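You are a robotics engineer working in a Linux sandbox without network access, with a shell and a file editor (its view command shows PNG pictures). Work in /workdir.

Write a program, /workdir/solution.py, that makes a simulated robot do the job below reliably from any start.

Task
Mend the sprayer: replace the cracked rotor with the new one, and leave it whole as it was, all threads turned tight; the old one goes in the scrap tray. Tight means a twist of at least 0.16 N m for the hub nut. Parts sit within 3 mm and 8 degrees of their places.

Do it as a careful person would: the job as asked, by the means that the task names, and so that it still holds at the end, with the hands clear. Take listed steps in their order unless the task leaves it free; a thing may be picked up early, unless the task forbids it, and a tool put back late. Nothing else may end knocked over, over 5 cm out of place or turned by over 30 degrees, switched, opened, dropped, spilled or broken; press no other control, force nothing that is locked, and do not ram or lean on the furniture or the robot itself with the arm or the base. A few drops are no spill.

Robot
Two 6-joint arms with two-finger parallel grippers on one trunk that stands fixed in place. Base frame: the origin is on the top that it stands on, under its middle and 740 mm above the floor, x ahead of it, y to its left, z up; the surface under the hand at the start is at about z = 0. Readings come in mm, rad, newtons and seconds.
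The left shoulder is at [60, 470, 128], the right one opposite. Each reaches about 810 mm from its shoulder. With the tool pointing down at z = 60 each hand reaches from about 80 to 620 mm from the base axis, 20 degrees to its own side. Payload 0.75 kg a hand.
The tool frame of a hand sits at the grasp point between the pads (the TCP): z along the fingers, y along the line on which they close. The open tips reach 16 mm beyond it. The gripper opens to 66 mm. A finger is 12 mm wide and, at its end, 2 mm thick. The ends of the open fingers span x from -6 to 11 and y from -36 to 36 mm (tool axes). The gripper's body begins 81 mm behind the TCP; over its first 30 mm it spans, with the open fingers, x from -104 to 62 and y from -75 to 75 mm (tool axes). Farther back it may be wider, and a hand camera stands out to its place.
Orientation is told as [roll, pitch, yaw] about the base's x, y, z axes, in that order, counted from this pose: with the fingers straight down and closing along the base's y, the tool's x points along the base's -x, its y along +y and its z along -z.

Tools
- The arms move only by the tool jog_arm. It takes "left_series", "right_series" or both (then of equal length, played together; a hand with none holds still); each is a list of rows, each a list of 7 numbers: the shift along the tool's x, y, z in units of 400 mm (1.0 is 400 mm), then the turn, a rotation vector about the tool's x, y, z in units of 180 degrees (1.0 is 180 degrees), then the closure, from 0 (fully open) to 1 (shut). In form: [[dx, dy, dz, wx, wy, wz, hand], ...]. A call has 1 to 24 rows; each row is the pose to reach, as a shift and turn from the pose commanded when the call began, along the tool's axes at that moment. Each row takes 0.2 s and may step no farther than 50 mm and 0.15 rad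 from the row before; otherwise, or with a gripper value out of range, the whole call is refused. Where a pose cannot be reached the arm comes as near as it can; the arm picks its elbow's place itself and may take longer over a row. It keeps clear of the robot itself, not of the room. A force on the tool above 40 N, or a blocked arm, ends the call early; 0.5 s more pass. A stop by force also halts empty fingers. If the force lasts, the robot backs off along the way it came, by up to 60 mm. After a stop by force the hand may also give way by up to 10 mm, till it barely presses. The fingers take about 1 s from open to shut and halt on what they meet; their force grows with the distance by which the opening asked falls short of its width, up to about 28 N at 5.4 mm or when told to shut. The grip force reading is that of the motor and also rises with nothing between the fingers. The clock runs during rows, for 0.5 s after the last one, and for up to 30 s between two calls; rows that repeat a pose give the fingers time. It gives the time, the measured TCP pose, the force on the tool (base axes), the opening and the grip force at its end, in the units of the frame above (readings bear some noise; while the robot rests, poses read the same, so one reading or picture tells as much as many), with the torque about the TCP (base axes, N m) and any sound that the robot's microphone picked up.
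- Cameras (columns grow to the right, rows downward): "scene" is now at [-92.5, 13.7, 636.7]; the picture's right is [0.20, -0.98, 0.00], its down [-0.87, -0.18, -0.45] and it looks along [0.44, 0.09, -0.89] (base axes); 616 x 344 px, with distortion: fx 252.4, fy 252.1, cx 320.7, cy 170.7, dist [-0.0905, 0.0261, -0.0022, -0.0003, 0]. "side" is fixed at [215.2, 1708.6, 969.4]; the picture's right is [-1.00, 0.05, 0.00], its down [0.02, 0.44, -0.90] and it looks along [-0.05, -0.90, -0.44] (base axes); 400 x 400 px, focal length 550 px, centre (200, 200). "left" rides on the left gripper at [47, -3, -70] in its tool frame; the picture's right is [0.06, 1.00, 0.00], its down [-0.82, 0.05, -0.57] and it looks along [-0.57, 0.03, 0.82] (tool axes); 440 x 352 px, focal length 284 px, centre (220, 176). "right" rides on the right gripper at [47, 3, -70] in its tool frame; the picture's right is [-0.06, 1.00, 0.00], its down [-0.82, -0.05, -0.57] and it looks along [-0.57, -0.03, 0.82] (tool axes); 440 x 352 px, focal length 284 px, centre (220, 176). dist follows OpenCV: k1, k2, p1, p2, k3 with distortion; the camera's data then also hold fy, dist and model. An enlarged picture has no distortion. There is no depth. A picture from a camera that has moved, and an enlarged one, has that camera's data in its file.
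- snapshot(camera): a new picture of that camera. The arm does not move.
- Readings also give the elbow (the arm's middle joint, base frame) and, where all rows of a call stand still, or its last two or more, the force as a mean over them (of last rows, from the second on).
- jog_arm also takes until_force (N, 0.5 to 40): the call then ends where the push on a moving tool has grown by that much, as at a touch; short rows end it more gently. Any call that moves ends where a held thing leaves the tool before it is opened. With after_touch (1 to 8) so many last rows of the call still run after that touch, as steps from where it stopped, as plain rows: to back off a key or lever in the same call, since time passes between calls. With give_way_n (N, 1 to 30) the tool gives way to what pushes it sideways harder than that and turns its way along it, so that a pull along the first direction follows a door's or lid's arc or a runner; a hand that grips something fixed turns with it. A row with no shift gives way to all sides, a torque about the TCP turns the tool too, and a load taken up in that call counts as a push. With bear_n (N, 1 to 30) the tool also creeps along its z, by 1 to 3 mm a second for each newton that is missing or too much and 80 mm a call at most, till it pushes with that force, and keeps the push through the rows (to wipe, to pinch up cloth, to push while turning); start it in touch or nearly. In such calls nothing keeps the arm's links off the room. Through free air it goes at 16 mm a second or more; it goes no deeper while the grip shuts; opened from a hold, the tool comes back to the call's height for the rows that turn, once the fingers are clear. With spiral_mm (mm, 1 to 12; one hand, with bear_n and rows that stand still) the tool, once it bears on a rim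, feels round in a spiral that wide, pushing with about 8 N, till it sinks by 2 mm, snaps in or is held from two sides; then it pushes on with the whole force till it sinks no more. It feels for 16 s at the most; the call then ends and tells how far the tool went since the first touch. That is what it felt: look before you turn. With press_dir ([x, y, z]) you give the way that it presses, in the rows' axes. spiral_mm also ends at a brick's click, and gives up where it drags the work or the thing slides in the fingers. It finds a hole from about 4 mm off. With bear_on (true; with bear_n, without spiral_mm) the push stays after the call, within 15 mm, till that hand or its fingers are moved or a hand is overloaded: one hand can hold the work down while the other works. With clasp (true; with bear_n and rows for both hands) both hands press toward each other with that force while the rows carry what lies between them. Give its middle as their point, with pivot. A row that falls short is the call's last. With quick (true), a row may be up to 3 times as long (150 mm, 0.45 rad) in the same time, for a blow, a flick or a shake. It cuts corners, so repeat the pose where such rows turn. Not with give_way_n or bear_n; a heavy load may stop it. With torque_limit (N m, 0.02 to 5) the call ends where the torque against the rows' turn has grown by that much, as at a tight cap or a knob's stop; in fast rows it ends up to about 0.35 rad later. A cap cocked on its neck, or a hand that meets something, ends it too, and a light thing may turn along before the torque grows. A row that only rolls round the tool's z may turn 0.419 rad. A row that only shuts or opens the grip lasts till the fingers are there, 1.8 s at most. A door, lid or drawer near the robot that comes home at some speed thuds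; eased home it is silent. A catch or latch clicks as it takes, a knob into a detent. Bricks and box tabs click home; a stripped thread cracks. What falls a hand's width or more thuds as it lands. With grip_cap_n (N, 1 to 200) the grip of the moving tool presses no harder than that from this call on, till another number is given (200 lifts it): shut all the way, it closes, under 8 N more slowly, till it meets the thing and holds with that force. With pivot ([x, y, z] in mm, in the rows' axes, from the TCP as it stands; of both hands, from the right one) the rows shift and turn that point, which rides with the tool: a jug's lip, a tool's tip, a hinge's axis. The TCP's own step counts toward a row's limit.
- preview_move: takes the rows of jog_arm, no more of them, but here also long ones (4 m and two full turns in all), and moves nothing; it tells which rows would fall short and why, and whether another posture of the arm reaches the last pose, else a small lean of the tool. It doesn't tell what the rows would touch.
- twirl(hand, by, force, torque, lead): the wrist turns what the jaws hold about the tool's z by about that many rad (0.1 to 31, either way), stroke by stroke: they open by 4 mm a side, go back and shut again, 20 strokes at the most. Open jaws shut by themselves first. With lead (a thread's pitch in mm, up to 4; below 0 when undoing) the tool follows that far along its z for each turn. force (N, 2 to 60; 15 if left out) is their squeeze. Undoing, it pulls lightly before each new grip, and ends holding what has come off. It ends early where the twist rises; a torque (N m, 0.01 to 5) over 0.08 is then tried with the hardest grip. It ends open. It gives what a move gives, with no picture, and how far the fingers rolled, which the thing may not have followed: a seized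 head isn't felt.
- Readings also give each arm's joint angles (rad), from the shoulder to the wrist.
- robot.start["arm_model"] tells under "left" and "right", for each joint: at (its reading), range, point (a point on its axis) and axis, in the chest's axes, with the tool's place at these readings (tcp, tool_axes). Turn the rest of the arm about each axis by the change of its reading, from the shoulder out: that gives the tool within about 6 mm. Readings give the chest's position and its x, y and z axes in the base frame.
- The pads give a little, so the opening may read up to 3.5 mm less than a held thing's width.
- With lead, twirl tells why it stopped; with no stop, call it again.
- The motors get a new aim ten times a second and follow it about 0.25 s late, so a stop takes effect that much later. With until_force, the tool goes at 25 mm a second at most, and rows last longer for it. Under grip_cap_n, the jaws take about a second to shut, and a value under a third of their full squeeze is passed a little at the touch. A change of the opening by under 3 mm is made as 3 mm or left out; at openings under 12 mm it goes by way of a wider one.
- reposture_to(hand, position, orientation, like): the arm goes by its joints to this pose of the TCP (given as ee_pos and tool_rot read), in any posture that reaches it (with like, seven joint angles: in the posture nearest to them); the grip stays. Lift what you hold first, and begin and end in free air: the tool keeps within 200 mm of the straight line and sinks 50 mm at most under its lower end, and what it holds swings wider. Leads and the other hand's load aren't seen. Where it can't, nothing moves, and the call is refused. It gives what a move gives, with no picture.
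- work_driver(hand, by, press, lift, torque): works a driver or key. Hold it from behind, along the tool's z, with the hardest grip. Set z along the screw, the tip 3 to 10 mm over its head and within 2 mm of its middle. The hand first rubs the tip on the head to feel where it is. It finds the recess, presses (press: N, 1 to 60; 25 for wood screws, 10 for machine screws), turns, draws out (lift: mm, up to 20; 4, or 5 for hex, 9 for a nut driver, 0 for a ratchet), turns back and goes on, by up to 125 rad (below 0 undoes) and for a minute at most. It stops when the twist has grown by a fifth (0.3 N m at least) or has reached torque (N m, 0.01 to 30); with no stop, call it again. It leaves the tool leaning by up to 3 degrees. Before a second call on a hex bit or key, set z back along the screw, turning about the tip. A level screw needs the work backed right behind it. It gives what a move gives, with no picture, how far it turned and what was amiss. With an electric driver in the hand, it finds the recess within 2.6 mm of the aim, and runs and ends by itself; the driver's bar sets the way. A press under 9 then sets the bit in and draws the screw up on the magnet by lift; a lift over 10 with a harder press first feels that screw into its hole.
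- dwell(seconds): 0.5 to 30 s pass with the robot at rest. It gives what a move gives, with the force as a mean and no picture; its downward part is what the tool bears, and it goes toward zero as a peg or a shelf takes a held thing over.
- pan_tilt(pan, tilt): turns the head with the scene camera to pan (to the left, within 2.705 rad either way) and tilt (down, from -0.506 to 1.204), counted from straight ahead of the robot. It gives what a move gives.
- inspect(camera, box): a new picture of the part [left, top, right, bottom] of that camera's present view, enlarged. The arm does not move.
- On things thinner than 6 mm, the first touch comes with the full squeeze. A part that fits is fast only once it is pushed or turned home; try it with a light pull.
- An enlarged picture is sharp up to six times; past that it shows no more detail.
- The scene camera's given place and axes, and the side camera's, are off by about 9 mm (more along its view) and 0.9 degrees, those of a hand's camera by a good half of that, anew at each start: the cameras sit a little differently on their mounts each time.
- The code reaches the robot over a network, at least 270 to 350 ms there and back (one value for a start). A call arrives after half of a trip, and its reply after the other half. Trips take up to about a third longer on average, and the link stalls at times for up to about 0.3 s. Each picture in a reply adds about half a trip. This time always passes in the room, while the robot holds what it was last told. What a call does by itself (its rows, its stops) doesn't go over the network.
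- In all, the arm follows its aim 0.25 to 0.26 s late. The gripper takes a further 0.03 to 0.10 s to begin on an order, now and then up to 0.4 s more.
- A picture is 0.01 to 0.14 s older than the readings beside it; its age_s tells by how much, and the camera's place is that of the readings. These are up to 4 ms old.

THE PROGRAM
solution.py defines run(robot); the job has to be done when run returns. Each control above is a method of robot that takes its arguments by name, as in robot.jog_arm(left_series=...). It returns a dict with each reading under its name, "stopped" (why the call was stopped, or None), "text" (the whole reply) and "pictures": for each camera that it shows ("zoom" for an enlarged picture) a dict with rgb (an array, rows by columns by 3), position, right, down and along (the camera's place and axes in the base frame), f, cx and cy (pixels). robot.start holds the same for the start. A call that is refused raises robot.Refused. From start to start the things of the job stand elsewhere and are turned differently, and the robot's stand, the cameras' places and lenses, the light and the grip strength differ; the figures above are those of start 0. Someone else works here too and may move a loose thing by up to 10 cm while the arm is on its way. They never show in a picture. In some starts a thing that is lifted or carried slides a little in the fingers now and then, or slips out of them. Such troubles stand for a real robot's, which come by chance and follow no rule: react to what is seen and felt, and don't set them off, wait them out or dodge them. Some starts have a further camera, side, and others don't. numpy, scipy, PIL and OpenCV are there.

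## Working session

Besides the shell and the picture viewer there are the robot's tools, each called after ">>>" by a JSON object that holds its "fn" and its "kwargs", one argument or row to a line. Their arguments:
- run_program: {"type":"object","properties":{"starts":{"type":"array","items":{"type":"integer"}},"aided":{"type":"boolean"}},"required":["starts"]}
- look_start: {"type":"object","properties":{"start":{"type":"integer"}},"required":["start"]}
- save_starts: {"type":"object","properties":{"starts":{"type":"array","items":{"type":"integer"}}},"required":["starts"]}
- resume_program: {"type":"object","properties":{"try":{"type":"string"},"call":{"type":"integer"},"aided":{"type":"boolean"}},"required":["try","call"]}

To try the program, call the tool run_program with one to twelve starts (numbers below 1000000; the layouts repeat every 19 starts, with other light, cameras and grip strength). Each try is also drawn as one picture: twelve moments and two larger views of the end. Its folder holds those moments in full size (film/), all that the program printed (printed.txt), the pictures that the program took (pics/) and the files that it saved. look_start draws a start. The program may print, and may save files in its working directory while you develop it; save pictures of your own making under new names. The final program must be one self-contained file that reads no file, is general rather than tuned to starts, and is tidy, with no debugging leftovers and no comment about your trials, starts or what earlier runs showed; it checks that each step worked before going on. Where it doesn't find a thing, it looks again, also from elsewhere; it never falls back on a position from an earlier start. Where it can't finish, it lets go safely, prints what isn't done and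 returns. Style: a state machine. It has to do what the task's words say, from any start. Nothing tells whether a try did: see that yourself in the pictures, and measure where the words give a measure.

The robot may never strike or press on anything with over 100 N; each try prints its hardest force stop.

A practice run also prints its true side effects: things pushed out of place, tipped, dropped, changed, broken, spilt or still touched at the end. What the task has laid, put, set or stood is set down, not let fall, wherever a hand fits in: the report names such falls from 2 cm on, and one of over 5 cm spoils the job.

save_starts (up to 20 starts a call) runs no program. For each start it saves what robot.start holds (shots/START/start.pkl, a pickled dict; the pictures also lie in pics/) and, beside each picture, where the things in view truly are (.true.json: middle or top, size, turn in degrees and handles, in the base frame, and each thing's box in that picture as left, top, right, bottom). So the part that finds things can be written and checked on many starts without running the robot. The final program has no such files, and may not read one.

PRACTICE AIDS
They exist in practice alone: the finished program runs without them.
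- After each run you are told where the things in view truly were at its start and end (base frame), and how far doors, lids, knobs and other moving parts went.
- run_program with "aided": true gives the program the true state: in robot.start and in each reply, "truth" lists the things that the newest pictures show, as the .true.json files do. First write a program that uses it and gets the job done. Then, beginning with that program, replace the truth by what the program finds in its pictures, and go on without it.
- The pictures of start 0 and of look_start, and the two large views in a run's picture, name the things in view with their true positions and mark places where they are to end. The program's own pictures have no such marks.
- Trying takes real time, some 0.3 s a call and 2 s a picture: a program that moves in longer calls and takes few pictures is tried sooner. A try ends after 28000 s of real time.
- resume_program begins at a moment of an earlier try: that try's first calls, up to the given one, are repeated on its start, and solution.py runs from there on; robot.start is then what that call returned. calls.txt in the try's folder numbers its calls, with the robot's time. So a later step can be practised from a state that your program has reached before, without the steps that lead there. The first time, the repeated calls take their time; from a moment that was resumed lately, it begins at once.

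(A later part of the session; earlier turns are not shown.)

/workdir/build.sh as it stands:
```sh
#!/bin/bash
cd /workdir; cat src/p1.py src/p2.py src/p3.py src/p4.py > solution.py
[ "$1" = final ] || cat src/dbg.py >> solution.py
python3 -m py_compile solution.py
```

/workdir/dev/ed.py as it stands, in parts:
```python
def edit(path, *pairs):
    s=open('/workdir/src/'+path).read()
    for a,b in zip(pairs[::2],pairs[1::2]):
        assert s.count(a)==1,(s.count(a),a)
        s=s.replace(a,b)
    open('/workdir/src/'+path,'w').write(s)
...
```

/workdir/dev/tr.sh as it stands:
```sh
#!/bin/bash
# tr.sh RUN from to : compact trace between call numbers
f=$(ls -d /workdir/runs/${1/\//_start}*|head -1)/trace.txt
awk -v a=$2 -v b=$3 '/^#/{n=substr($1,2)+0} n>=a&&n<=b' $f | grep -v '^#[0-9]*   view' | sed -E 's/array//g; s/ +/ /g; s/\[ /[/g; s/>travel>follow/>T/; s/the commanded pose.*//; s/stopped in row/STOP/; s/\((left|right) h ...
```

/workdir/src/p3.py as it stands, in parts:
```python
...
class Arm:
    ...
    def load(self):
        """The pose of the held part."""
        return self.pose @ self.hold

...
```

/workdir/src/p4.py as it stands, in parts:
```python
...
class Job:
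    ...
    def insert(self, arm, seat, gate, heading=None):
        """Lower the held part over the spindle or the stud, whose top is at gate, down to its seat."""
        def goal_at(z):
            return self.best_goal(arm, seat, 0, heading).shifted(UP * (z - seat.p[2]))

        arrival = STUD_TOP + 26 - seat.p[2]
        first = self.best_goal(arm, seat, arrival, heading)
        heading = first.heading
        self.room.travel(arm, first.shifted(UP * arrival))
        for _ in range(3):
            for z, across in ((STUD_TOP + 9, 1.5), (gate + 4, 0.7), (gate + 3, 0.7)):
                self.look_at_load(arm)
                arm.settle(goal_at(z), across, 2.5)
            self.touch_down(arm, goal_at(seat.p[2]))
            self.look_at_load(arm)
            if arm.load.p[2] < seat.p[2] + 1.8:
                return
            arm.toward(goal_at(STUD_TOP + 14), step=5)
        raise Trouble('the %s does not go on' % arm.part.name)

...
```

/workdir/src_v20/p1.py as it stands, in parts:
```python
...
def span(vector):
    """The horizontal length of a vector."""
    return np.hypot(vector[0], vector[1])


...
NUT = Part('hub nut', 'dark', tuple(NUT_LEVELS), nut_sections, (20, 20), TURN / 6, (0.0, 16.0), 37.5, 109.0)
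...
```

```bash
cd /workdir && dev/tr.sh 022/74 270 335 200 | grep -v "disc v"
```

```text
#270 456s l start_nut>approach>toward n9 until | [219.6 46.9 50.1] h-90 t(0.2 -0.1) f[0.4 -1.2 2.3] mz0.04 o65.7 q7 -0.39
#271 457s l start_nut>settle>toward n1 | [217.6 49.1 46.8] h-90 t(-0.4 0.2) f[0.1 0.6 0.6] mz0.00 o65.7 q7 -0.40
#272 458s l start_nut>settle>toward n1 | [220.3 50.2 46.7] h-90 t(-0.4 0.1) f[0.8 -1.3 0.9] mz0.01 o65.7 q7 -0.41
 fit v63 hub nut [220.7 50.2 -0.1] h106 t(0.2 -0.1) edged 0.81 fill 0.87 spill 0.00 play 0.2 TRUE [225.0, 48.0, 14.0] y106.0 t0
#274 461s l start_nut>approach>toward n4 until | [222. 47.9 29.7] h-90 t(0.2 -0.2) f[0.1 -1.6 1.2] mz-0.02 o65.7 q7 -0.39
#275 462s l start_nut>settle>toward n1 | [221.5 49.3 24.6] h-90 t(0.2 -0.2) f[0.2 -0.1 1.5] mz0.01 o65.7 q7 -0.40
#276 463s l start_nut>settle>toward n1 | [220.9 49.3 23.6] h-90 t(0.2 -0.1) f[0.1 -1.1 1.1] mz0.00 o65.7 q7 -0.40
 fit v64 hub nut [220.6 49.8 -0.2] h106 t(-0.0 0.4) edged 0.85 fill 0.85 spill 0.00 play 0.1 TRUE [225.0, 48.0, 14.0] y106.0 t0
#278 466s l start_nut>close_on>grip n2 | [220.4 50.2 23.1] h-90 t(0.1 -0.0) f[0.4 1. 4.4] mz0.00 o37.4 q7 -0.40
#279 468s l start_nut>lift>toward n5 | [218. 56.7 28. ] h-90 t(-0.7 2.0) f[0.2 0.1 -3.6] mz0.03 o37.4 q7 -0.40
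#280 470s l start_nut>lift>toward n5 | [220.4 51.2 48.8] h-90 t(0.2 -0.1) f[1.2 -2.5 -1.5] mz-0.02 o37.4 q7 -0.40
#281 471s l start_nut>lift>toward n5 | [221.2 50.5 67.7] h-90 t(0.2 -0.0) f[-1. -1.1 -2.8] mz0.01 o37.4 q7 -0.40
#282 473s l start_nut>lift>toward n2 | [221.2 51.2 73.7] h-90 t(0.2 -0.2) f[0.3 -0.1 -2.8] mz0.02 o37.4 q7 -0.40
 fit v65 hub nut [221.1 50.8 50.1] h-74 t(0.2 0.5) edged 0.99 fill 0.93 spill 0.00 play 0.2 hold [-1. 0.2 23.6] TRUE [226.0, 49.0, 64.0] y106.0 t0
#284 475s l start_nut>insert>T n1 | [221.4 51.5 89.8] h-90 t(-0.1 -0.2) f[0.4 -0.4 -3.5] mz-0.01 o37.4 q7 -0.40 
#285 480s l start_nut>insert>T n22 | [222.4 52.7 154.8] h59 t(0.3 -0.3) f[0.2 -0.2 -2.2] mz0.03 o37.4 q7 2.19 
#286 482s l start_nut>insert>T n6 | [221.8 53. 171.7] h99 t(0.3 -0.6) f[-0.2 -0.9 -2.5] mz-0.03 o37.4 q7 2.90 
#287 485s l start_nut>insert>T n8 | [395. 51.1 183.5] h100 t(0.5 0.7) f[0.3 -1.6 1. ] mz0.02 o37.4 q7 2.60 
 fit v66 hub nut [394.5 52.6 158.5] h116 t(0.6 0.3) edged 0.84 fill 0.99 spill 0.16 play 0.2 hold [-1. 0.2 23.3] TRUE [399.0, 49.0, 172.0] y-64.0 t1
#289 487s l start_nut>settle>toward n3 until | [393.9 51.9 150.6] h100 t(1.0 -0.6) f[8.6 -8.1 0.8] mz-0.01 o37.4 q7 2.60
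#290 488s l start_nut>settle>toward n1 | [394.8 51.7 153. ] h99 t(0.2 -0.0) f[6.5 -8.3 2.4] mz-0.01 o37.4 q7 2.60
 fit v67 hub nut [395.3 53.4 129.8] h116 t(0.2 -0.1) edged 0.83 fill 0.98 spill 0.06 play 0.2 hold [-0.7 0.1 23.1] TRUE [400.0, 50.0, 144.0] y-64.0 t0
#292 490s l start_nut>settle>toward n1 | [392.6 52.6 150.8] h99 t(-0.3 0.0) f[6.1 -8. 1.6] mz0.01 o37.4 q7 2.59
#293 491s l start_nut>settle>toward n1 | [392.1 53. 154.9] h99 t(-0.3 0.0) f[-2.1 3. -2.9] mz-0.02 o37.4 q7 2.59
#294 492s l start_nut>settle>toward n1 | [392.6 52.3 155.1] h99 t(-0.4 0.4) f[0.5 0.7 -0.4] mz0.01 o37.4 q7 2.60
#295 493s l start_nut>settle>toward n1 | [392. 51.4 155.2] h99 t(-0.1 0.5) f[-5.4 5.7 -2.8] mz-0.02 o37.4 q7 2.60
#296 494s l start_nut>settle>toward n1 | [393.5 51.4 153.1] h100 t(-0.1 0.4) f[-2.5 2.7 -0.2] mz-0.02 o37.4 q7 2.60
#297 495s l start_nut>settle>toward n1 | [394.7 51.2 150.9] h100 t(-0.3 0.4) f[0.5 -0.7 2. ] mz0.00 o37.4 q7 2.60
 fit v68 hub nut [395.6 52.2 128. ] h116 t(-0.1 0.4) edged 0.93 fill 0.99 spill 0.08 play 0.2 hold [-0.8 0.2 23.2] TRUE [400.0, 49.0, 142.0] y-64.0 t1
#299 497s l start_nut>settle>toward n1 | [393.9 52.2 145.5] h100 t(0.0 -0.2) f[1.5 -2.2 1.6] mz0.03 o37.4 q7 2.60
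#300 498s l start_nut>settle>toward n1 | [393.8 52.3 145.1] h100 t(0.1 -0.2) f[2.4 -3.3 1.7] mz0.00 o37.4 q7 2.60
#301 499s l start_nut>settle>toward n1 | [393.6 52.7 143.5] h99 t(0.1 -0.3) f[4.2 -5.6 1.7] mz0.00 o37.4 q7 2.59
#302 500s l start_nut>settle>toward n1 | [392.7 52. 143.1] h99 t(0.2 -0.3) f[4.9 -6.9 1.6] mz-0.02 o37.4 q7 2.60
#303 501s l start_nut>settle>toward n1 | [392.7 53.7 145. ] h99 t(0.4 -0.5) f[-1.3 1.1 -2.9] mz0.04 o37.4 q7 2.60
#304 502s l start_nut>settle>toward n1 | [394. 52.7 149.1] h99 t(0.1 -0.0) f[1.9 -1.5 -0.4] mz-0.02 o37.4 q7 2.60
#305 504s l start_nut>touch_down>toward n3 until | [394.9 51.3 145. ] h100 t(-0.1 0.4) f[5.5 -5.6 1.1] mz-0.01 o37.4 q7 2.60
#306 506s l start_nut>touch_down>press n8 bear_,press | [394.9 51.4 143.4] h100 t(-0.1 0.5) f[3.2 -3.6 0.5] mz-0.01 o37.4 q7 2.60
 fit v69 hub nut [395.8 52. 120. ] h116 t(0.1 1.8) edged 0.91 fill 0.99 spill 0.11 play 0.2 hold [-0.4 0.1 23.2] TRUE [400.0, 49.0, 134.0] y-64.0 t2
#308 513s l start_nut>roll n23 bear_ | [394.2 50. 143.3] h162 t(1.0 1.4) f[1.5 -3. 5.2] mz0.00 o37.4 q7 -2.60 
#309 515s l start_nut>pull>press n10 bear_,press | [393.9 53.2 166.9] h162 t(0.7 1.0) f[-5. 6.6 -2.9] mz0.01 o37.4 q7 -2.60 
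 fit v70 hub nut [394.4 53.4 143.8] h178 t(1.4 2.5) edged 0.88 fill 0.99 spill 0.01 play 0.2 hold [-0.5 0.2 23.3] TRUE [399.0, 50.0, 158.0] y-2.0 t3
#311 518s l start_nut>take>lift n6 | [387.9 65.6 184.3] h162 t(0.2 0.3) f[5.3 -7.1 1. ] mz0.01 o37.4 q7 -2.60 
#312 524s l start_nut>insert>T n22 | [389.7 65. 190.2] h-49 t(0.3 -1.1) f[-5.2 6.4 -2.9] mz-0.04 o37.4 q7 -0.01 
#313 529s l start_nut>insert>T n22 | [391.4 56.1 184.6] h99 t(-0.3 -0.9) f[-3.8 4.9 -1.6] mz-0.02 o37.4 q7 2.59 
 fit v71 hub nut [392.1 58.1 161.2] h115 t(0.2 0.3) edged 0.88 fill 0.99 spill 0.15 play 0.2 hold [-0.7 0.3 23.5] TRUE [397.0, 55.0, 175.0] y-65.0 t1
#315 531s l start_nut>settle>toward n3 until | [394. 52.1 160.9] h99 t(-0.3 -0.9) f[2.9 -2.8 1.1] mz-0.01 o37.4 q7 2.60
#316 532s l start_nut>settle>toward n1 | [393. 51.7 153.6] h100 t(-0.1 -1.1) f[3.4 -4.2 1.6] mz0.01 o37.4 q7 2.61
 fit v72 hub nut [393.7 52.9 130.2] h116 t(-0.2 0.1) edged 0.82 fill 0.99 spill 0.02 play 0.2 hold [-0.5 0.2 23.2] TRUE [398.0, 50.0, 144.0] y-64.0 t0
#318 534s l start_nut>settle>toward n1 | [392.8 51.8 145.5] h100 t(0.2 -1.7) f[4.7 -5.7 1.9] mz0.00 o37.4 q7 2.61
#319 535s l start_nut>settle>toward n1 | [392.3 52.6 146.7] h100 t(0.2 -1.8) f[-3.2 1.8 -2.2] mz0.00 o37.4 q7 2.61
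#320 536s l start_nut>settle>toward n1 | [393.4 51.1 147.8] h99 t(-0.1 -1.3) f[2.4 -2.8 0.1] mz-0.03 o37.4 q7 2.60
#321 537s l start_nut>settle>toward n1 | [393. 51.8 149.2] h99 t(-0.0 -1.4) f[-2.6 3. -1.8] mz0.02 o37.4 q7 2.60
#322 538s l start_nut>settle>toward n1 | [394.1 51. 149.2] h99 t(-0.1 -1.1) f[3.6 -5.5 1.6] mz-0.03 o37.4 q7 2.60
#323 540s l start_nut>settle>toward n1 | [394.7 51.6 149.3] h100 t(-0.1 -1.1) f[3.9 -4.9 0.6] mz0.01 o37.4 q7 2.60
 fit v73 hub nut [395.1 53.1 126.1] h116 t(0.0 0.4) edged 0.92 fill 0.99 spill 0.05 play 0.2 hold [-0.4 0.2 23.2] TRUE [400.0, 50.0, 140.0] y-64.0 t0
#325 541s l start_nut>settle>toward n1 | [393.1 53.4 149.3] h100 t(0.1 -1.7) f[-3.1 2.1 -1.9] mz0.00 o37.4 q7 2.60
#326 542s l start_nut>settle>toward n1 | [393.2 53.3 152. ] h100 t(0.1 -1.6) f[-3.5 5.1 -2.4] mz0.00 o37.4 q7 2.60
#327 544s l start_nut>settle>toward n1 | [393.4 52.9 152.8] h100 t(0.1 -1.4) f[-5. 6.3 -1.9] mz-0.03 o37.4 q7 2.60
#328 544s l start_nut>settle>toward n1 | [395. 51.1 148.3] h99 t(-0.4 -1.2) f[1.2 -1.9 0. ] mz-0.01 o37.4 q7 2.60
#329 546s l start_nut>settle>toward n1 | [394.4 51.8 147. ] h100 t(-0.3 -1.4) f[3.5 -4.4 2.1] mz0.00 o37.4 q7 2.60
#330 547s l start_nut>settle>toward n1 | [393.8 52.3 146.6] h99 t(-0.1 -1.7) f[-0.9 1.8 -0.9] mz0.02 o37.4 q7 2.60
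#331 549s l start_nut>touch_down>press n8 bear_,press | [393. 51.8 141.2] h99 t(-0.0 -1.6) f[-0.1 -1.1 3.2] mz0.04 o37.4 q7 2.60
 fit v74 hub nut [393.6 53.2 118. ] h115 t(-0.4 0.3) edged 0.96 fill 0.99 spill 0.04 play 0.2 hold [-0.4 0.1 23.2] TRUE [398.0, 50.0, 132.0] y-65.0 t0
#333 555s l start_nut>roll n23 bear_ | [393.5 52.7 138.7] h162 t(-1.2 0.0) f[-4.7 6.9 1.1] mz0.02 o37.2 q7 -2.59 
#334 558s l start_nut>pull>press n10 bear_,press | [393.6 52.7 138.8] h162 t(-1.4 -0.7) f[-1. 2.1 -3.9] mz0.03 o37.2 q7 -2.60 
#335 560s l start_nut>release>grip n2 | [393.2 53.2 140.8] h161 t(-1.4 -0.8) f[-5.3 5.2 -2.9] mz0.02 o56.3 q7 -2.60
```

```bash
cd /workdir && python3 - <<'E'
import pickle,glob,numpy as np,re,collections
np.set_printoptions(suppress=True,precision=1,linewidth=200)
for d in sorted(glob.glob('runs/02[02]_*')+glob.glob('runs/019_*')):
    try: L=pickle.load(open(d+'/log.pkl','rb'))
    except Exception: continue
    out=[]
    for v in L['views']:
        if v['where'].endswith('insert>look_at_load'):
            m=[m for m in L['moves'] if m['n']<v['call']][-1]
            if 'press' in m['where']:
                f=v['fits'][-1]; out.append('%s %s'%(f[0][:4],f[3]-np.r_[L['disc'][0][:2],0]))
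    print(d[5:],' | '.join(out))
E
```

```text
020_start24 new  [ 1.1 -0.6 75.4] | thru [ 0.8 -0.8 96.5] | hub  [  1.6  -1.9 119.5]
020_start26 new  [ 0.6  0.2 75.3] | thru [ 0.6 -0.3 96.7] | hub  [  0.3  -0.5 119.5]
020_start27 new  [-0.6  0.9 75.7] | thru [ 0.3 -0.  97. ] | hub  [  0.2  -0.  117.9]
020_start28 new  [ 3.4 -4.5 96.1] | new  [-2.2 -0.9 83.1] | new  [  4.7 -13.2  83.1] | new  [ 2.2  0.7 88.7] | new  [ -2.5   5.1 103. ] | new  [  1.3 -12.6  81.7] | new  [-0.1 -9.6 89.9] | new  [ 2.4  6.6 83.4] | new  [ 1.4  9.  84.2] | new  [ 6.2  5.5 84.5] | thru [  1.   -1.5 105. ] | thru [  1.4  -1.8 106.1] | thru [ 0.6 -0.9 96.7] | hub  [  0.  -0. 118.]
020_start33 new  [-0.4 -0.5 75.4] | thru [ 0.1 -0.9 96.4] | hub  [  0.2  -0.2 118. ]
020_start36 new  [ 0.7 -0.5 75.5] | thru [ 0.2 -0.1 97.3] | hub  [  0.1  -0.1 117.9]
020_start44 new  [-0.1 -0.8 75.2] | thru [-0.6  0.2 96.6] | hub  [  0.1  -0.1 118. ]
020_start47 new  [-0.6 -0.4 75.4] | thru [-0.1 -1.1 96.9] | hub  [  0.2  -0.1 118. ]
020_start49 new  [ 0.6 -0.7 75. ] | thru [-0.3 -0.5 96.7] | hub  [  0.3   0.2 119.1] | hub  [  0.2  -0.1 117.8]
020_start51 new  [-0.3 -0.9 75.4] | thru [ 0.2  0.4 96.6] | hub  [  0.1  -0.1 117.8]
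020_start53 new  [ 0.9 -0.2 75.5] | thru [ 1.  -1.1 96.3] | hub  [  0.1  -0.  117.8]
020_start56 new  [-0.1 -0.8 74.9] | thru [ 0.4 -1.3 96.6] | hub  [ -0.1  -0.1 117.9]
022_start28 new  [-0.5  0.9 75.2] | thru [-0.   0.7 97.3] | hub  [  0.1  -0.  118. ]
022_start39 new  [ 1.1  0.  75.1] | thru [-0.2 -0.4 97.1] | hub  [  0.2  -0.2 118.1]
022_start46 new  [ 0.3 -0.4 75.1] | thru [ 0.7 -1.1 96.7] | hub  [  0.2  -0.2 117.9]
022_start47 new  [-0.1  1.1 75.6] | thru [-0.   1.  97.3] | hub  [  0.    0.2 118.1]
022_start55 
022_start58 new  [ 0.   0.4 75.2] | thru [-0.5  0.7 96.9] | hub  [  0.2  -0.3 119.1] | hub  [  0.2  -0.1 118. ]
022_start60 new  [-0.   1.  75.5] | thru [-0.8 -0.1 97.4] | hub  [  0.1  -0.1 117.8]
022_start63 new  [-0.6  0.9 75.6] | thru [-0.8  0.1 97. ] | hub  [  0.1  -0.1 119. ]
022_start65 
022_start66 new  [-0.4  1.  75.3] | thru [ 1.1  0.1 97.1] | hub  [  0.3  -0.1 118. ]
022_start68 new  [ 0.3 -0.9 75.5] | thru [-0.1 -0.5 96.5] | hub  [  0.2  -0.1 118.5]
022_start74 new  [-0.5  1.  75.6] | thru [ 0.2 -1.3 96.8] | hub  [  2.4  -1.3 120. ] | hub  [  0.2  -0.1 118. ]
```

```bash
cd /workdir && python3 - <<'E'
import sys; sys.path.insert(0,'dev'); from ed import *
edit('p4.py',
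'''            if arm.load.p[2] < seat.p[2] + 1.8:
                return
''','''            gap = arm.load.p - seat.p
            if gap[2] < 1.8 and (span(gap) < 1.5 or arm.part is not NUT):
                return
''')
E
./build.sh
```

```text
(no output)
```

>>> {"fn": "run_program", "kwargs": {
  "starts": [55,65,76,78,80,81,82,83,86,88,89,90],
  "aided": true
}}

```text
start 55: the program ran to its end; ended at 645 s after 358 calls; force stops 0; side effects: none; picture: runs/023_start55/film.png
truly, at the start (base frame, mm): new rotor middle [403.0, 285.0, 11.0], turned 160.0 degrees; thrust ring middle [398.0, 50.0, 103.0], turned -90.0 degrees; hub nut middle [398.0, 50.0, 123.0], turned -90.0 degrees; cracked rotor middle [398.0, 50.0, 86.0], turned -90.0 degrees; wash scrap tray top [360.0, -307.0, 4.0], turned 10.0 degrees; long chime bar middle [108.0, -90.0, 3.0], turned -95.0 degrees; scrap tray middle [360.0, -307.0, 18.0], turned 10.0 degrees; short chime bar middle [48.0, 130.0, 3.0], turned -79.0 degrees
truly, at the end (base frame, mm): new rotor middle [399.0, 49.0, 86.0], turned 90.0 degrees; thrust ring middle [398.0, 49.0, 103.0], turned -90.0 degrees; hub nut middle [398.0, 50.0, 123.0], turned -70.0 degrees; cracked rotor middle [365.0, -306.0, 15.0], turned -170.0 degrees; wash scrap tray top [360.0, -307.0, 4.0], turned 10.0 degrees; scrap tray middle [360.0, -307.0, 18.0], turned 10.0 degrees; short chime bar middle [48.0, 130.0, 3.0], turned -79.0 degrees; long chime bar middle [108.0, -90.0, 3.0], turned -95.0 degrees
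The hub nut is on its seat, tightened to a reading of 0.45 N m.
The sprayer is mended.

start 65: the program ran to its end; ended at 665 s after 372 calls; force stops 0; side effects: none; picture: runs/023_start65/film.png
truly, at the start (base frame, mm): new rotor middle [253.0, 338.0, 11.0], turned -107.0 degrees; thrust ring middle [398.0, 50.0, 103.0], turned -90.0 degrees; hub nut middle [398.0, 50.0, 123.0], turned -90.0 degrees; cracked rotor middle [398.0, 50.0, 86.0], turned -90.0 degrees; wash scrap tray top [512.0, -235.0, 4.0], turned 1.0 degrees; long chime bar middle [108.0, -90.0, 3.0], turned -95.0 degrees; short chime bar middle [48.0, 130.0, 3.0], turned -79.0 degrees; scrap tray middle [512.0, -235.0, 18.0], turned 1.0 degrees
truly, at the end (base frame, mm): new rotor middle [399.0, 50.0, 86.0], turned -90.0 degrees; thrust ring middle [398.0, 51.0, 103.0], turned -89.0 degrees; hub nut middle [398.0, 50.0, 123.0], turned -57.0 degrees; cracked rotor middle [510.0, -246.0, 15.0], turned -179.0 degrees; wash scrap tray top [513.0, -241.0, 4.0], turned 0.0 degrees; long chime bar middle [108.0, -90.0, 3.0], turned -95.0 degrees; short chime bar middle [48.0, 130.0, 3.0], turned -79.0 degrees; scrap tray middle [513.0, -241.0, 18.0], turned 0.0 degrees
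The hub nut is on its seat, tightened to a reading of 0.49 N m.
The sprayer is mended.

start 76: the program ran to its end; ended at 597 s after 352 calls; force stops 0; side effects: none; picture: runs/023_start76/film.png
truly, at the start (base frame, mm): new rotor middle [204.0, 319.0, 11.0], turned 64.0 degrees; thrust ring middle [198.0, 50.0, 103.0], turned -90.0 degrees; hub nut middle [198.0, 50.0, 123.0], turned -90.0 degrees; cracked rotor middle [198.0, 50.0, 86.0], turned -90.0 degrees; leaflet middle [430.0, 59.0, 133.0], turned -90.0 degrees; scrap tray middle [185.0, -268.0, 18.0], turned -11.0 degrees
truly, at the end (base frame, mm): new rotor middle [204.0, 319.0, 11.0], turned 64.0 degrees; thrust ring middle [374.0, 410.0, 6.0], turned -79.0 degrees; hub nut middle [54.0, 231.0, 14.0], turned -35.0 degrees; cracked rotor middle [177.0, -269.0, 15.0], turned -12.0 degrees; wash scrap tray top [185.0, -268.0, 4.0], turned -11.0 degrees; scrap tray middle [185.0, -268.0, 18.0], turned -11.0 degrees; leaflet middle [430.0, 59.0, 133.0], turned -90.0 degrees
scrap_old_rotor: the cracked rotor does not lie in the tray
scrap_old_rotor: the cracked rotor does not lie in the tray
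scrap_old_rotor: the cracked rotor does not lie in the tray
scrap_old_rotor: the cracked rotor slipped out of the right hand
scrap_old_rotor: the cracked rotor does not lie in the tray
scrap_old_rotor: the cracked rotor does not lie in the tray
Not done: put the cracked rotor in the tray, fit the new rotor, refit the thrust ring, refit and tighten the hub nut.

start 78: the program ran to its end; ended at 580 s after 341 calls; force stops 0; side effects: none; picture: runs/023_start78/film.png
truly, at the start (base frame, mm): new rotor middle [131.0, 286.0, 11.0], turned -11.0 degrees; thrust ring middle [198.0, 50.0, 103.0], turned -90.0 degrees; hub nut middle [198.0, 50.0, 123.0], turned -90.0 degrees; cracked rotor middle [198.0, 50.0, 86.0], turned -90.0 degrees; wash scrap tray top [189.0, -195.0, 4.0], turned -15.0 degrees; leaflet middle [495.0, -53.0, 133.0], turned -88.0 degrees; scrap tray middle [189.0, -195.0, 18.0], turned -15.0 degrees
truly, at the end (base frame, mm): new rotor middle [131.0, 286.0, 11.0], turned -11.0 degrees; thrust ring middle [300.0, 369.0, 6.0], turned -90.0 degrees; hub nut middle [359.0, 289.0, 14.0], turned 134.0 degrees; cracked rotor middle [181.0, -195.0, 15.0], turned -16.0 degrees; wash scrap tray top [189.0, -195.0, 4.0], turned -15.0 degrees; scrap tray middle [189.0, -195.0, 18.0], turned -15.0 degrees
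scrap_old_rotor: the cracked rotor does not lie in the tray
scrap_old_rotor: the cracked rotor does not lie in the tray
scrap_old_rotor: the cracked rotor does not lie in the tray
scrap_old_rotor: the cracked rotor does not lie in the tray
scrap_old_rotor: the cracked rotor does not lie in the tray
scrap_old_rotor: the cracked rotor does not lie in the tray
Not done: put the cracked rotor in the tray, fit the new rotor, refit the thrust ring, refit and tighten the hub nut.

start 80: the program ran to its end; ended at 636 s after 364 calls; force stops 0; side effects: none; picture: runs/023_start80/film.png
truly, at the start (base frame, mm): new rotor middle [68.0, 253.0, 11.0], turned 53.0 degrees; hub nut middle [198.0, 50.0, 123.0], turned -90.0 degrees; cracked rotor middle [198.0, 50.0, 86.0], turned -90.0 degrees; leaflet middle [509.0, 124.0, 133.0], turned -94.0 degrees; scrap tray middle [119.0, -221.0, 18.0], turned 1.0 degrees
truly, at the end (base frame, mm): new rotor middle [198.0, 51.0, 86.0], turned 90.0 degrees; thrust ring middle [198.0, 51.0, 103.0], turned -98.0 degrees; hub nut middle [198.0, 50.0, 123.0], turned 80.0 degrees; cracked rotor middle [122.0, -222.0, 15.0], turned -179.0 degrees; wash scrap tray top [119.0, -221.0, 4.0], turned 1.0 degrees; scrap tray middle [119.0, -221.0, 18.0], turned 1.0 degrees; leaflet middle [509.0, 124.0, 133.0], turned -94.0 degrees
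The hub nut is on its seat, tightened to a reading of 0.46 N m.
The sprayer is mended.

start 81: the program ran to its end; ended at 800 s after 447 calls; force stops 0; side effects: none; picture: runs/023_start81/film.png
truly, at the start (base frame, mm): new rotor middle [225.0, 367.0, 11.0], turned 66.0 degrees; thrust ring middle [298.0, 50.0, 103.0], turned -90.0 degrees; hub nut middle [298.0, 50.0, 123.0], turned -90.0 degrees; cracked rotor middle [298.0, 50.0, 86.0], turned -90.0 degrees; wash scrap tray top [318.0, -241.0, 4.0], turned 14.0 degrees; scrap tray middle [318.0, -241.0, 18.0], turned 14.0 degrees; leaflet middle [599.0, 161.0, 133.0], turned -93.0 degrees; long chime bar middle [8.0, -90.0, 3.0], turned -95.0 degrees
truly, at the end (base frame, mm): new rotor middle [298.0, 49.0, 86.0], turned -90.0 degrees; thrust ring middle [299.0, 50.0, 103.0], turned -89.0 degrees; hub nut middle [298.0, 50.0, 123.0], turned 124.0 degrees; cracked rotor middle [314.0, -240.0, 15.0], turned -166.0 degrees; wash scrap tray top [318.0, -241.0, 4.0], turned 14.0 degrees; scrap tray middle [318.0, -241.0, 18.0], turned 14.0 degrees
fit_new_rotor: the new rotor slipped out of the left hand
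The hub nut is on its seat, tightened to a reading of 0.47 N m.
The sprayer is mended.

start 82: the program ran to its end; ended at 682 s after 394 calls; force stops 0; side effects: none; picture: runs/023_start82/film.png
truly, at the start (base frame, mm): new rotor middle [264.0, 307.0, 11.0], turned -119.0 degrees; thrust ring middle [298.0, 50.0, 103.0], turned -90.0 degrees; hub nut middle [298.0, 50.0, 123.0], turned -90.0 degrees; cracked rotor middle [298.0, 50.0, 86.0], turned -90.0 degrees; wash scrap tray top [329.0, -302.0, 4.0], turned 8.0 degrees; leaflet middle [520.0, 156.0, 133.0], turned -81.0 degrees; scrap tray middle [329.0, -302.0, 18.0], turned 8.0 degrees; long chime bar middle [8.0, -90.0, 3.0], turned -95.0 degrees
truly, at the end (base frame, mm): new rotor middle [298.0, 51.0, 86.0], turned -90.0 degrees; thrust ring middle [298.0, 49.0, 103.0], turned -97.0 degrees; hub nut middle [298.0, 50.0, 123.0], turned -56.0 degrees; cracked rotor middle [322.0, -307.0, 15.0], turned -172.0 degrees; wash scrap tray top [329.0, -302.0, 4.0], turned 8.0 degrees; scrap tray middle [329.0, -302.0, 18.0], turned 8.0 degrees; leaflet middle [520.0, 156.0, 133.0], turned -81.0 degrees
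The hub nut is on its seat, tightened to a reading of 0.52 N m.
The sprayer is mended.

start 83: the program ran to its end; ended at 651 s after 392 calls; force stops 0; side effects: none; picture: runs/023_start83/film.png
truly, at the start (base frame, mm): new rotor middle [180.0, 338.0, 11.0], turned -174.0 degrees; thrust ring middle [248.0, 50.0, 103.0], turned -90.0 degrees; hub nut middle [248.0, 50.0, 123.0], turned -90.0 degrees; cracked rotor middle [248.0, 50.0, 86.0], turned -90.0 degrees; wash scrap tray top [187.0, -236.0, 4.0], turned -5.0 degrees; scrap tray middle [187.0, -236.0, 18.0], turned -5.0 degrees; leaflet middle [563.0, 66.0, 133.0], turned -88.0 degrees; long chime bar middle [-42.0, -90.0, 3.0], turned -95.0 degrees
truly, at the end (base frame, mm): new rotor middle [248.0, 49.0, 86.0], turned -90.0 degrees; thrust ring middle [249.0, 49.0, 103.0], turned -91.0 degrees; hub nut middle [248.0, 50.0, 123.0], turned 115.0 degrees; cracked rotor middle [194.0, -238.0, 15.0], turned -5.0 degrees; wash scrap tray top [187.0, -236.0, 4.0], turned -5.0 degrees; scrap tray middle [187.0, -236.0, 18.0], turned -5.0 degrees
The hub nut is on its seat, tightened to a reading of 0.43 N m.
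The sprayer is mended.

start 86: the program ran to its end; ended at 617 s after 347 calls; force stops 0; side effects: none; picture: runs/023_start86/film.png
truly, at the start (base frame, mm): new rotor middle [45.0, 274.0, 11.0], turned -136.0 degrees; thrust ring middle [198.0, 0.0, 103.0], turned -90.0 degrees; hub nut middle [198.0, 0.0, 123.0], turned -90.0 degrees; cracked rotor middle [198.0, 0.0, 86.0], turned -90.0 degrees; wash scrap tray top [186.0, -228.0, 4.0], turned 6.0 degrees; leaflet middle [458.0, 115.0, 133.0], turned -101.0 degrees; scrap tray middle [186.0, -228.0, 18.0], turned 6.0 degrees
truly, at the end (base frame, mm): new rotor middle [197.0, 0.0, 86.0], turned -90.0 degrees; thrust ring middle [198.0, 0.0, 103.0], turned -90.0 degrees; hub nut middle [198.0, 0.0, 123.0], turned 123.0 degrees; cracked rotor middle [191.0, -229.0, 15.0], turned -174.0 degrees; wash scrap tray top [186.0, -228.0, 4.0], turned 6.0 degrees; scrap tray middle [186.0, -228.0, 18.0], turned 6.0 degrees; leaflet middle [458.0, 115.0, 133.0], turned -101.0 degrees
The hub nut is on its seat, tightened to a reading of 0.51 N m.
The sprayer is mended.

start 88: the program ran to its end; ended at 676 s after 382 calls; force stops 2, the hardest at 63 N; side effects: none; picture: runs/023_start88/film.png
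truly, at the start (base frame, mm): new rotor middle [237.0, 333.0, 11.0], turned -157.0 degrees; thrust ring middle [148.0, 50.0, 103.0], turned -90.0 degrees; hub nut middle [148.0, 50.0, 123.0], turned -90.0 degrees; cracked rotor middle [148.0, 50.0, 86.0], turned -90.0 degrees; wash scrap tray top [126.0, -237.0, 4.0], turned 10.0 degrees; leaflet middle [436.0, -37.0, 133.0], turned -88.0 degrees; scrap tray middle [126.0, -237.0, 18.0], turned 10.0 degrees
truly, at the end (base frame, mm): new rotor middle [148.0, 49.0, 86.0], turned -91.0 degrees; thrust ring middle [148.0, 50.0, 103.0], turned -136.0 degrees; hub nut middle [148.0, 50.0, 123.0], turned -145.0 degrees; cracked rotor middle [128.0, -239.0, 15.0], turned -170.0 degrees; wash scrap tray top [126.0, -237.0, 4.0], turned 10.0 degrees; scrap tray middle [126.0, -237.0, 18.0], turned 10.0 degrees; leaflet middle [436.0, -37.0, 133.0], turned -88.0 degrees
The hub nut is on its seat, tightened to a reading of 0.44 N m.
check: the left arm was stopped: stopped in row 4 (left hand): the force on the tool passed its limit at 63 N (the readings are from after the stop); the commanded pose is now the measured one
check: the left arm was stopped: stopped in row 3 (left hand): the force on the tool passed its limit at 45 N (the readings are from after the stop); the commanded pose is now the measured one
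The sprayer is mended.

start 89: the program ran to its end; ended at 686 s after 401 calls; force stops 0; side effects: none; picture: runs/023_start89/film.png
truly, at the start (base frame, mm): new rotor middle [241.0, 342.0, 11.0], turned -156.0 degrees; thrust ring middle [298.0, 50.0, 103.0], turned -90.0 degrees; hub nut middle [298.0, 50.0, 123.0], turned -90.0 degrees; cracked rotor middle [298.0, 50.0, 86.0], turned -90.0 degrees; wash scrap tray top [199.0, -280.0, 4.0], turned -9.0 degrees; leaflet middle [566.0, 73.0, 133.0], turned -102.0 degrees; scrap tray middle [199.0, -280.0, 18.0], turned -9.0 degrees; long chime bar middle [8.0, -90.0, 3.0], turned -95.0 degrees
truly, at the end (base frame, mm): new rotor middle [299.0, 50.0, 86.0], turned -90.0 degrees; thrust ring middle [298.0, 51.0, 103.0], turned -89.0 degrees; hub nut middle [298.0, 50.0, 123.0], turned 123.0 degrees; cracked rotor middle [190.0, -277.0, 15.0], turned -9.0 degrees; wash scrap tray top [199.0, -280.0, 4.0], turned -9.0 degrees; scrap tray middle [199.0, -280.0, 18.0], turned -9.0 degrees
The hub nut is on its seat, tightened to a reading of 0.46 N m.
The sprayer is mended.

start 90: the program ran to its end; ended at 628 s after 366 calls; force stops 0; side effects: none; picture: runs/023_start90/film.png
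truly, at the start (base frame, mm): new rotor middle [249.0, 336.0, 11.0], turned 103.0 degrees; thrust ring middle [298.0, 50.0, 103.0], turned -90.0 degrees; hub nut middle [298.0, 50.0, 123.0], turned -90.0 degrees; cracked rotor middle [298.0, 50.0, 86.0], turned -90.0 degrees; wash scrap tray top [313.0, -238.0, 4.0], turned -6.0 degrees; scrap tray middle [313.0, -238.0, 18.0], turned -6.0 degrees; leaflet middle [622.0, 38.0, 133.0], turned -89.0 degrees; long chime bar middle [8.0, -90.0, 3.0], turned -95.0 degrees
truly, at the end (base frame, mm): new rotor middle [249.0, 336.0, 11.0], turned 103.0 degrees; thrust ring middle [157.0, 208.0, 6.0], turned -91.0 degrees; hub nut middle [376.0, 233.0, 14.0], turned 116.0 degrees; cracked rotor middle [307.0, -236.0, 15.0], turned -6.0 degrees; wash scrap tray top [314.0, -238.0, 4.0], turned -6.0 degrees; scrap tray middle [314.0, -238.0, 18.0], turned -6.0 degrees
scrap_old_rotor: the cracked rotor does not lie in the tray
scrap_old_rotor: the cracked rotor does not lie in the tray
scrap_old_rotor: the cracked rotor does not lie in the tray
scrap_old_rotor: the cracked rotor does not lie in the tray
scrap_old_rotor: the cracked rotor does not lie in the tray
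scrap_old_rotor: the cracked rotor does not lie in the tray
Not done: put the cracked rotor in the tray, fit the new rotor, refit the thrust ring, refit and tighten the hub nut.
```

```bash
cd /workdir && for s in 76 78 90; do grep -A8 -m1 "scrap_old_rotor>set_down n" runs/023_start$s/trace.txt | grep -v "view" | cut -c1-220; echo; done; tail -30 runs/023_start88/trace.txt | cut -c1-260
```

```text
#183 332s r scrap_old_rotor>set_down n7  | [ 179.1 -269.4   85.9] h166 t(1.5 0.5) f[ 0.1  0.9 -2.8] mz0.02 o66.1 q7 -1.89  
      fit v42 cracked rotor [ 180.6 -268.     4.2] h-12 t(0.0 0.6) edged 0.96 fill 0.93 spill 0.00 play 0.2  TRUE [177.0, -268.0, 15.0] y-12.0 t0
#185 336s r scrap_old_rotor>find>travel>follow n15  | [ 183.2 -266.9  244.1] h91 t(-0.5 22.5) f[-1.6 -1.9 -1.9] mz0.02 o66.1 q7 -0.50  
      fit v43 scrap tray [ 195.6 -267.8  -13.4] h169 t(0.1 -0.3) edged 0.82 fill 1.00 spill 0.20 play 0.6  TRUE [185.0, -268.0, 18.0] y-11.0 t0
#187 339s r scrap_old_rotor>find>travel>follow n1  | [ 195.3 -268.8  240.6] h90 t(0.1 23.1) f[-1.3 -2.2 -1.6] mz-0.02 o66.1 q7 -0.53  
      fit v44 scrap tray [ 195.3 -267.8  -13.3] h169 t(-0.1 -0.4) edged 0.84 fill 1.00 spill 0.22 play 0.6  TRUE [185.0, -268.0, 18.0] y-11.0 t0

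#169 312s r scrap_old_rotor>set_down n7  | [ 182.5 -193.5   83. ] h164 t(1.7 0.2) f[ 0.5  0.9 -2.5] mz-0.06 o65.9 q7 -1.74  
      fit v43 cracked rotor [ 182.5 -193.8    3.8] h-16 t(-0.0 0.1) edged 0.93 fill 0.90 spill 0.02 play 0.2  TRUE [182.0, -195.0, 15.0] y-16.0 t0
#171 317s r scrap_old_rotor>find>travel>follow n15  | [ 184.4 -194.6  246.2] h91 t(-0.7 22.2) f[-1.2 -3.8 -2.1] mz0.05 o65.9 q7 -0.41  
      fit v44 scrap tray [ 198.5 -194.6  -13.8] h165 t(0.1 -0.2) edged 0.97 fill 0.99 spill 0.19 play 0.5  TRUE [189.0, -195.0, 18.0] y-15.0 t0
#173 319s r scrap_old_rotor>find>travel>follow n1  | [ 198.  -195.5  240.8] h90 t(0.2 23.0) f[-0.9 -3.  -1.8] mz0.03 o65.9 q7 -0.43  
      fit v45 scrap tray [ 198.  -194.6  -13.9] h165 t(-0.0 -0.3) edged 0.97 fill 1.00 spill 0.19 play 0.5  TRUE [189.0, -195.0, 18.0] y-15.0 t0

#186 342s r scrap_old_rotor>set_down n7  | [ 326.6 -236.    75.1] h-6 t(-2.0 7.2) f[ 0.1  0.  -2.9] mz0.00 o66.0 q7 0.72  
      fit v42 cracked rotor [ 323.9 -236.5    0.9] h-6 t(0.1 -0.3) edged 0.93 fill 0.99 spill 0.01 play 0.3  TRUE [321.0, -242.0, 15.0] y-6.0 t0
#188 347s r scrap_old_rotor>find>travel>follow n17  | [ 325.  -233.5  242.4] h90 t(-0.3 22.9) f[ 0.  -0.8 -1.7] mz0.05 o66.0 q7 -0.81  
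      fit v43 scrap tray [ 323.5 -233.9  -17.2] h174 t(0.1 -0.2) edged 0.81 fill 0.99 spill 0.24 play 0.6  TRUE [314.0, -238.0, 18.0] y-6.0 t0
#190 349s r scrap_old_rotor>find>travel>follow n1  | [ 323.9 -233.4  241.3] h90 t(-0.4 23.1) f[2.8 3.2 2.4] mz-0.02 o66.0 q7 -0.80  
      fit v44 scrap tray [ 323.7 -233.8  -17.2] h174 t(-0.2 -0.3) edged 0.83 fill 0.99 spill 0.25 play 0.6  TRUE [314.0, -238.0, 18.0] y-6.0 t0

#360 636s l tighten_nut>roll n24 bear_,torqu | [145.6  48.7 133.1] h-2 t(0.0 0.1) f[ 1.  -0.8 -0.2] mz-0.24 o37.4 q7 1.32 stopped in row 8 (left hand): the torque grew by the amount asked; the 
#361 638s l tighten_nut>snug>roll n4  | [145.6  48.7 133.1] h-2 t(0.0 0.1) f[ 0.  -0.2  0. ] mz0.08 o37.4 q7 1.32  
#362 640s l tighten_nut>snug>roll n4  | [145.6  48.8 133.1] h-5 t(0.2 0.1) f[-0.4 -0.6 -0.4] mz0.24 o37.4 q7 1.28  
#363 641s l tighten_nut>snug>roll n4  | [145.6  48.8 133.1] h-7 t(0.2 0.1) f[-1.2  0.1 -0.7] mz0.26 o37.4 q7 1.23  
#364 643s l tighten_nut>snug>roll n4  | [145.5  48.9 133.1] h-10 t(0.2 0.1) f[-0.5 -1.   2.8] mz0.31 o37.4 q7 1.19  
#365 644s l tighten_nut>snug>roll n4  | [145.5  49.  133.1] h-13 t(0.1 0.2) f[-0.8  1.3  0.7] mz0.30 o37.4 q7 1.14  
#366 646s l tighten_nut>snug>roll n4  | [145.5  49.1 133.1] h-16 t(0.1 0.1) f[-0.8  0.   1.1] mz0.33 o37.4 q7 1.09  
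#367 648s l tighten_nut>snug>roll n4  | [144.9  49.3 133. ] h-18 t(0.1 0.3) f[-1.4  0.4  1.9] mz0.42 o37.4 q7 1.05  
#368 649s l tighten_nut>snug>roll n4  | [145.   49.3 133. ] h-20 t(0.1 0.3) f[-1.2 -0.3  0.2] mz0.44 o37.1 q7 1.01  
#369 651s l tighten_nut>leave_nut>release>grip n2  | [145.2  49.  133. ] h-23 t(0.0 0.3) f[ 0.  -0.8  0.2] mz0.03 o56.2 q7 0.95  
#370   view 80
      disc v80 (array([-1.2, -0.8,  0.2]), array([-0.1, -0.6, -0. ]))
      fit v80 hub nut [145.6  47.7 108.8] h-25 t(-0.1 -0.0) edged 0.86 fill 0.98 spill 0.20 play 0.1  TRUE [148.0, 50.0, 123.0] y-145.0 t0
#371 653s l check>grip n2  | [144.   48.8 133.3] h-23 t(0.2 -0.3) f[ 0.2  2.9 -0.2] mz0.01 o65.9 q7 0.95  
#372 655s l check>travel>follow n6  | [145.6  64.4 127. ] h-23 t(-2.5 -1.2) f[ 0.7 -1.9 -4.3] mz0.10 o65.9 q7 0.94 stopped in row 4 (left hand): the force on the tool passed its limit a ['stops so far: 1, the hardest at 63 N']
#373 657s l recover n5 until | [144.9  62.9 127.2] h-23 t(-1.6 -0.8) f[ 1.1 -4.2  0.5] mz-0.01 o65.9 q7 0.95 stopped in row 3 (left hand): the force on the tool changed by as much ['stops so far: 1, the hardest at 63 N']
#374 658s l check>grip n2  | [145.   62.9 126.8] h-23 t(-1.6 -0.9) f[ 0.6 -4.5  0.4] mz0.04 o65.9 q7 0.94  ['stops so far: 1, the hardest at 63 N']
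#375 660s l check>travel>follow n4  | [144.4  64.9 123.8] h-22 t(-5.0 -2.0) f[ 0.6 -2.3 -3.2] mz0.10 o65.9 q7 0.94 stopped in row 3 (left hand): the force on the tool passed its limit a ['stops so far: 2, the hardest at 63 N']
#376 663s l recover n5 until | [143.7  66.4 161.2] h-23 t(-3.4 -1.0) f[-0.5 -1.  -2.4] mz-0.03 o65.9 q7 0.93  ['stops so far: 2, the hardest at 63 N']
#377 664s l check>grip n2  | [143.8  65.9 162.7] h-23 t(-3.5 -1.1) f[ 0.4 -0.4 -2.8] mz0.00 o65.9 q7 0.93  ['stops so far: 2, the hardest at 63 N']
#378 666s l check>travel>follow n4  | [191.5 144.6 168.2] h-23 t(-4.1 -1.4) f[ 1.3 -3.5  1.2] mz0.00 o65.9 q7 0.74  ['stops so far: 2, the hardest at 63 N']
#379 669s l check>travel>follow n11  | [189.9 149.6 185.8] h-90 t(-0.1 -1.1) f[-1.5  3.5 -1.8] mz0.01 o65.9 q7 -0.41  ['stops so far: 2, the hardest at 63 N']
#380 671s l check>travel>follow n5  | [146.8  50.1 188.1] h-90 t(0.1 -1.3) f[-0.4  5.8 -1.4] mz-0.01 o65.9 q7 -0.23  ['stops so far: 2, the hardest at 63 N']
#381   view 81
      disc v81 (array([ 0.2,  0.7, -0. ]), array([-0.1,  0.2,  0. ]))
      fit v81 new rotor [145.4  47.7  76.7] h89 t(-0.1 -0.2) edged 0.97 fill 0.96 spill 0.25 play 0.5  TRUE [148.0, 49.0, 86.0] y-91.0 t0
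#382 675s l check>withdraw>travel>follow n14  | [218.2 337.  321.9] h-90 t(-0.5 17.3) f[ 0.1  0.2 -2.4] mz0.00 o65.9 q7 -0.79  ['stops so far: 2, the hardest at 63 N']
disc [145.7  47.9  60.5] h-90 t(0.0 0.0) cpu 41.566245686
left [ 0.2 -0.  -0.4 -0.8  0.6  1.1] [-7.6 -1.   6.3] [ 0.2  0.1 -0.1] [ 4.   3.2 -1.6  0. ] [0.95, 0.97, 109.47]
right [ 0.2  0.2 -0.3 -0.7 -2.6 -0.8] [ 2.5  2.6 -1.5] [-0.  -0.1  0.4] [13.6 17.  -0.3  0. ] [0.97, 0.96, 102.04]
```

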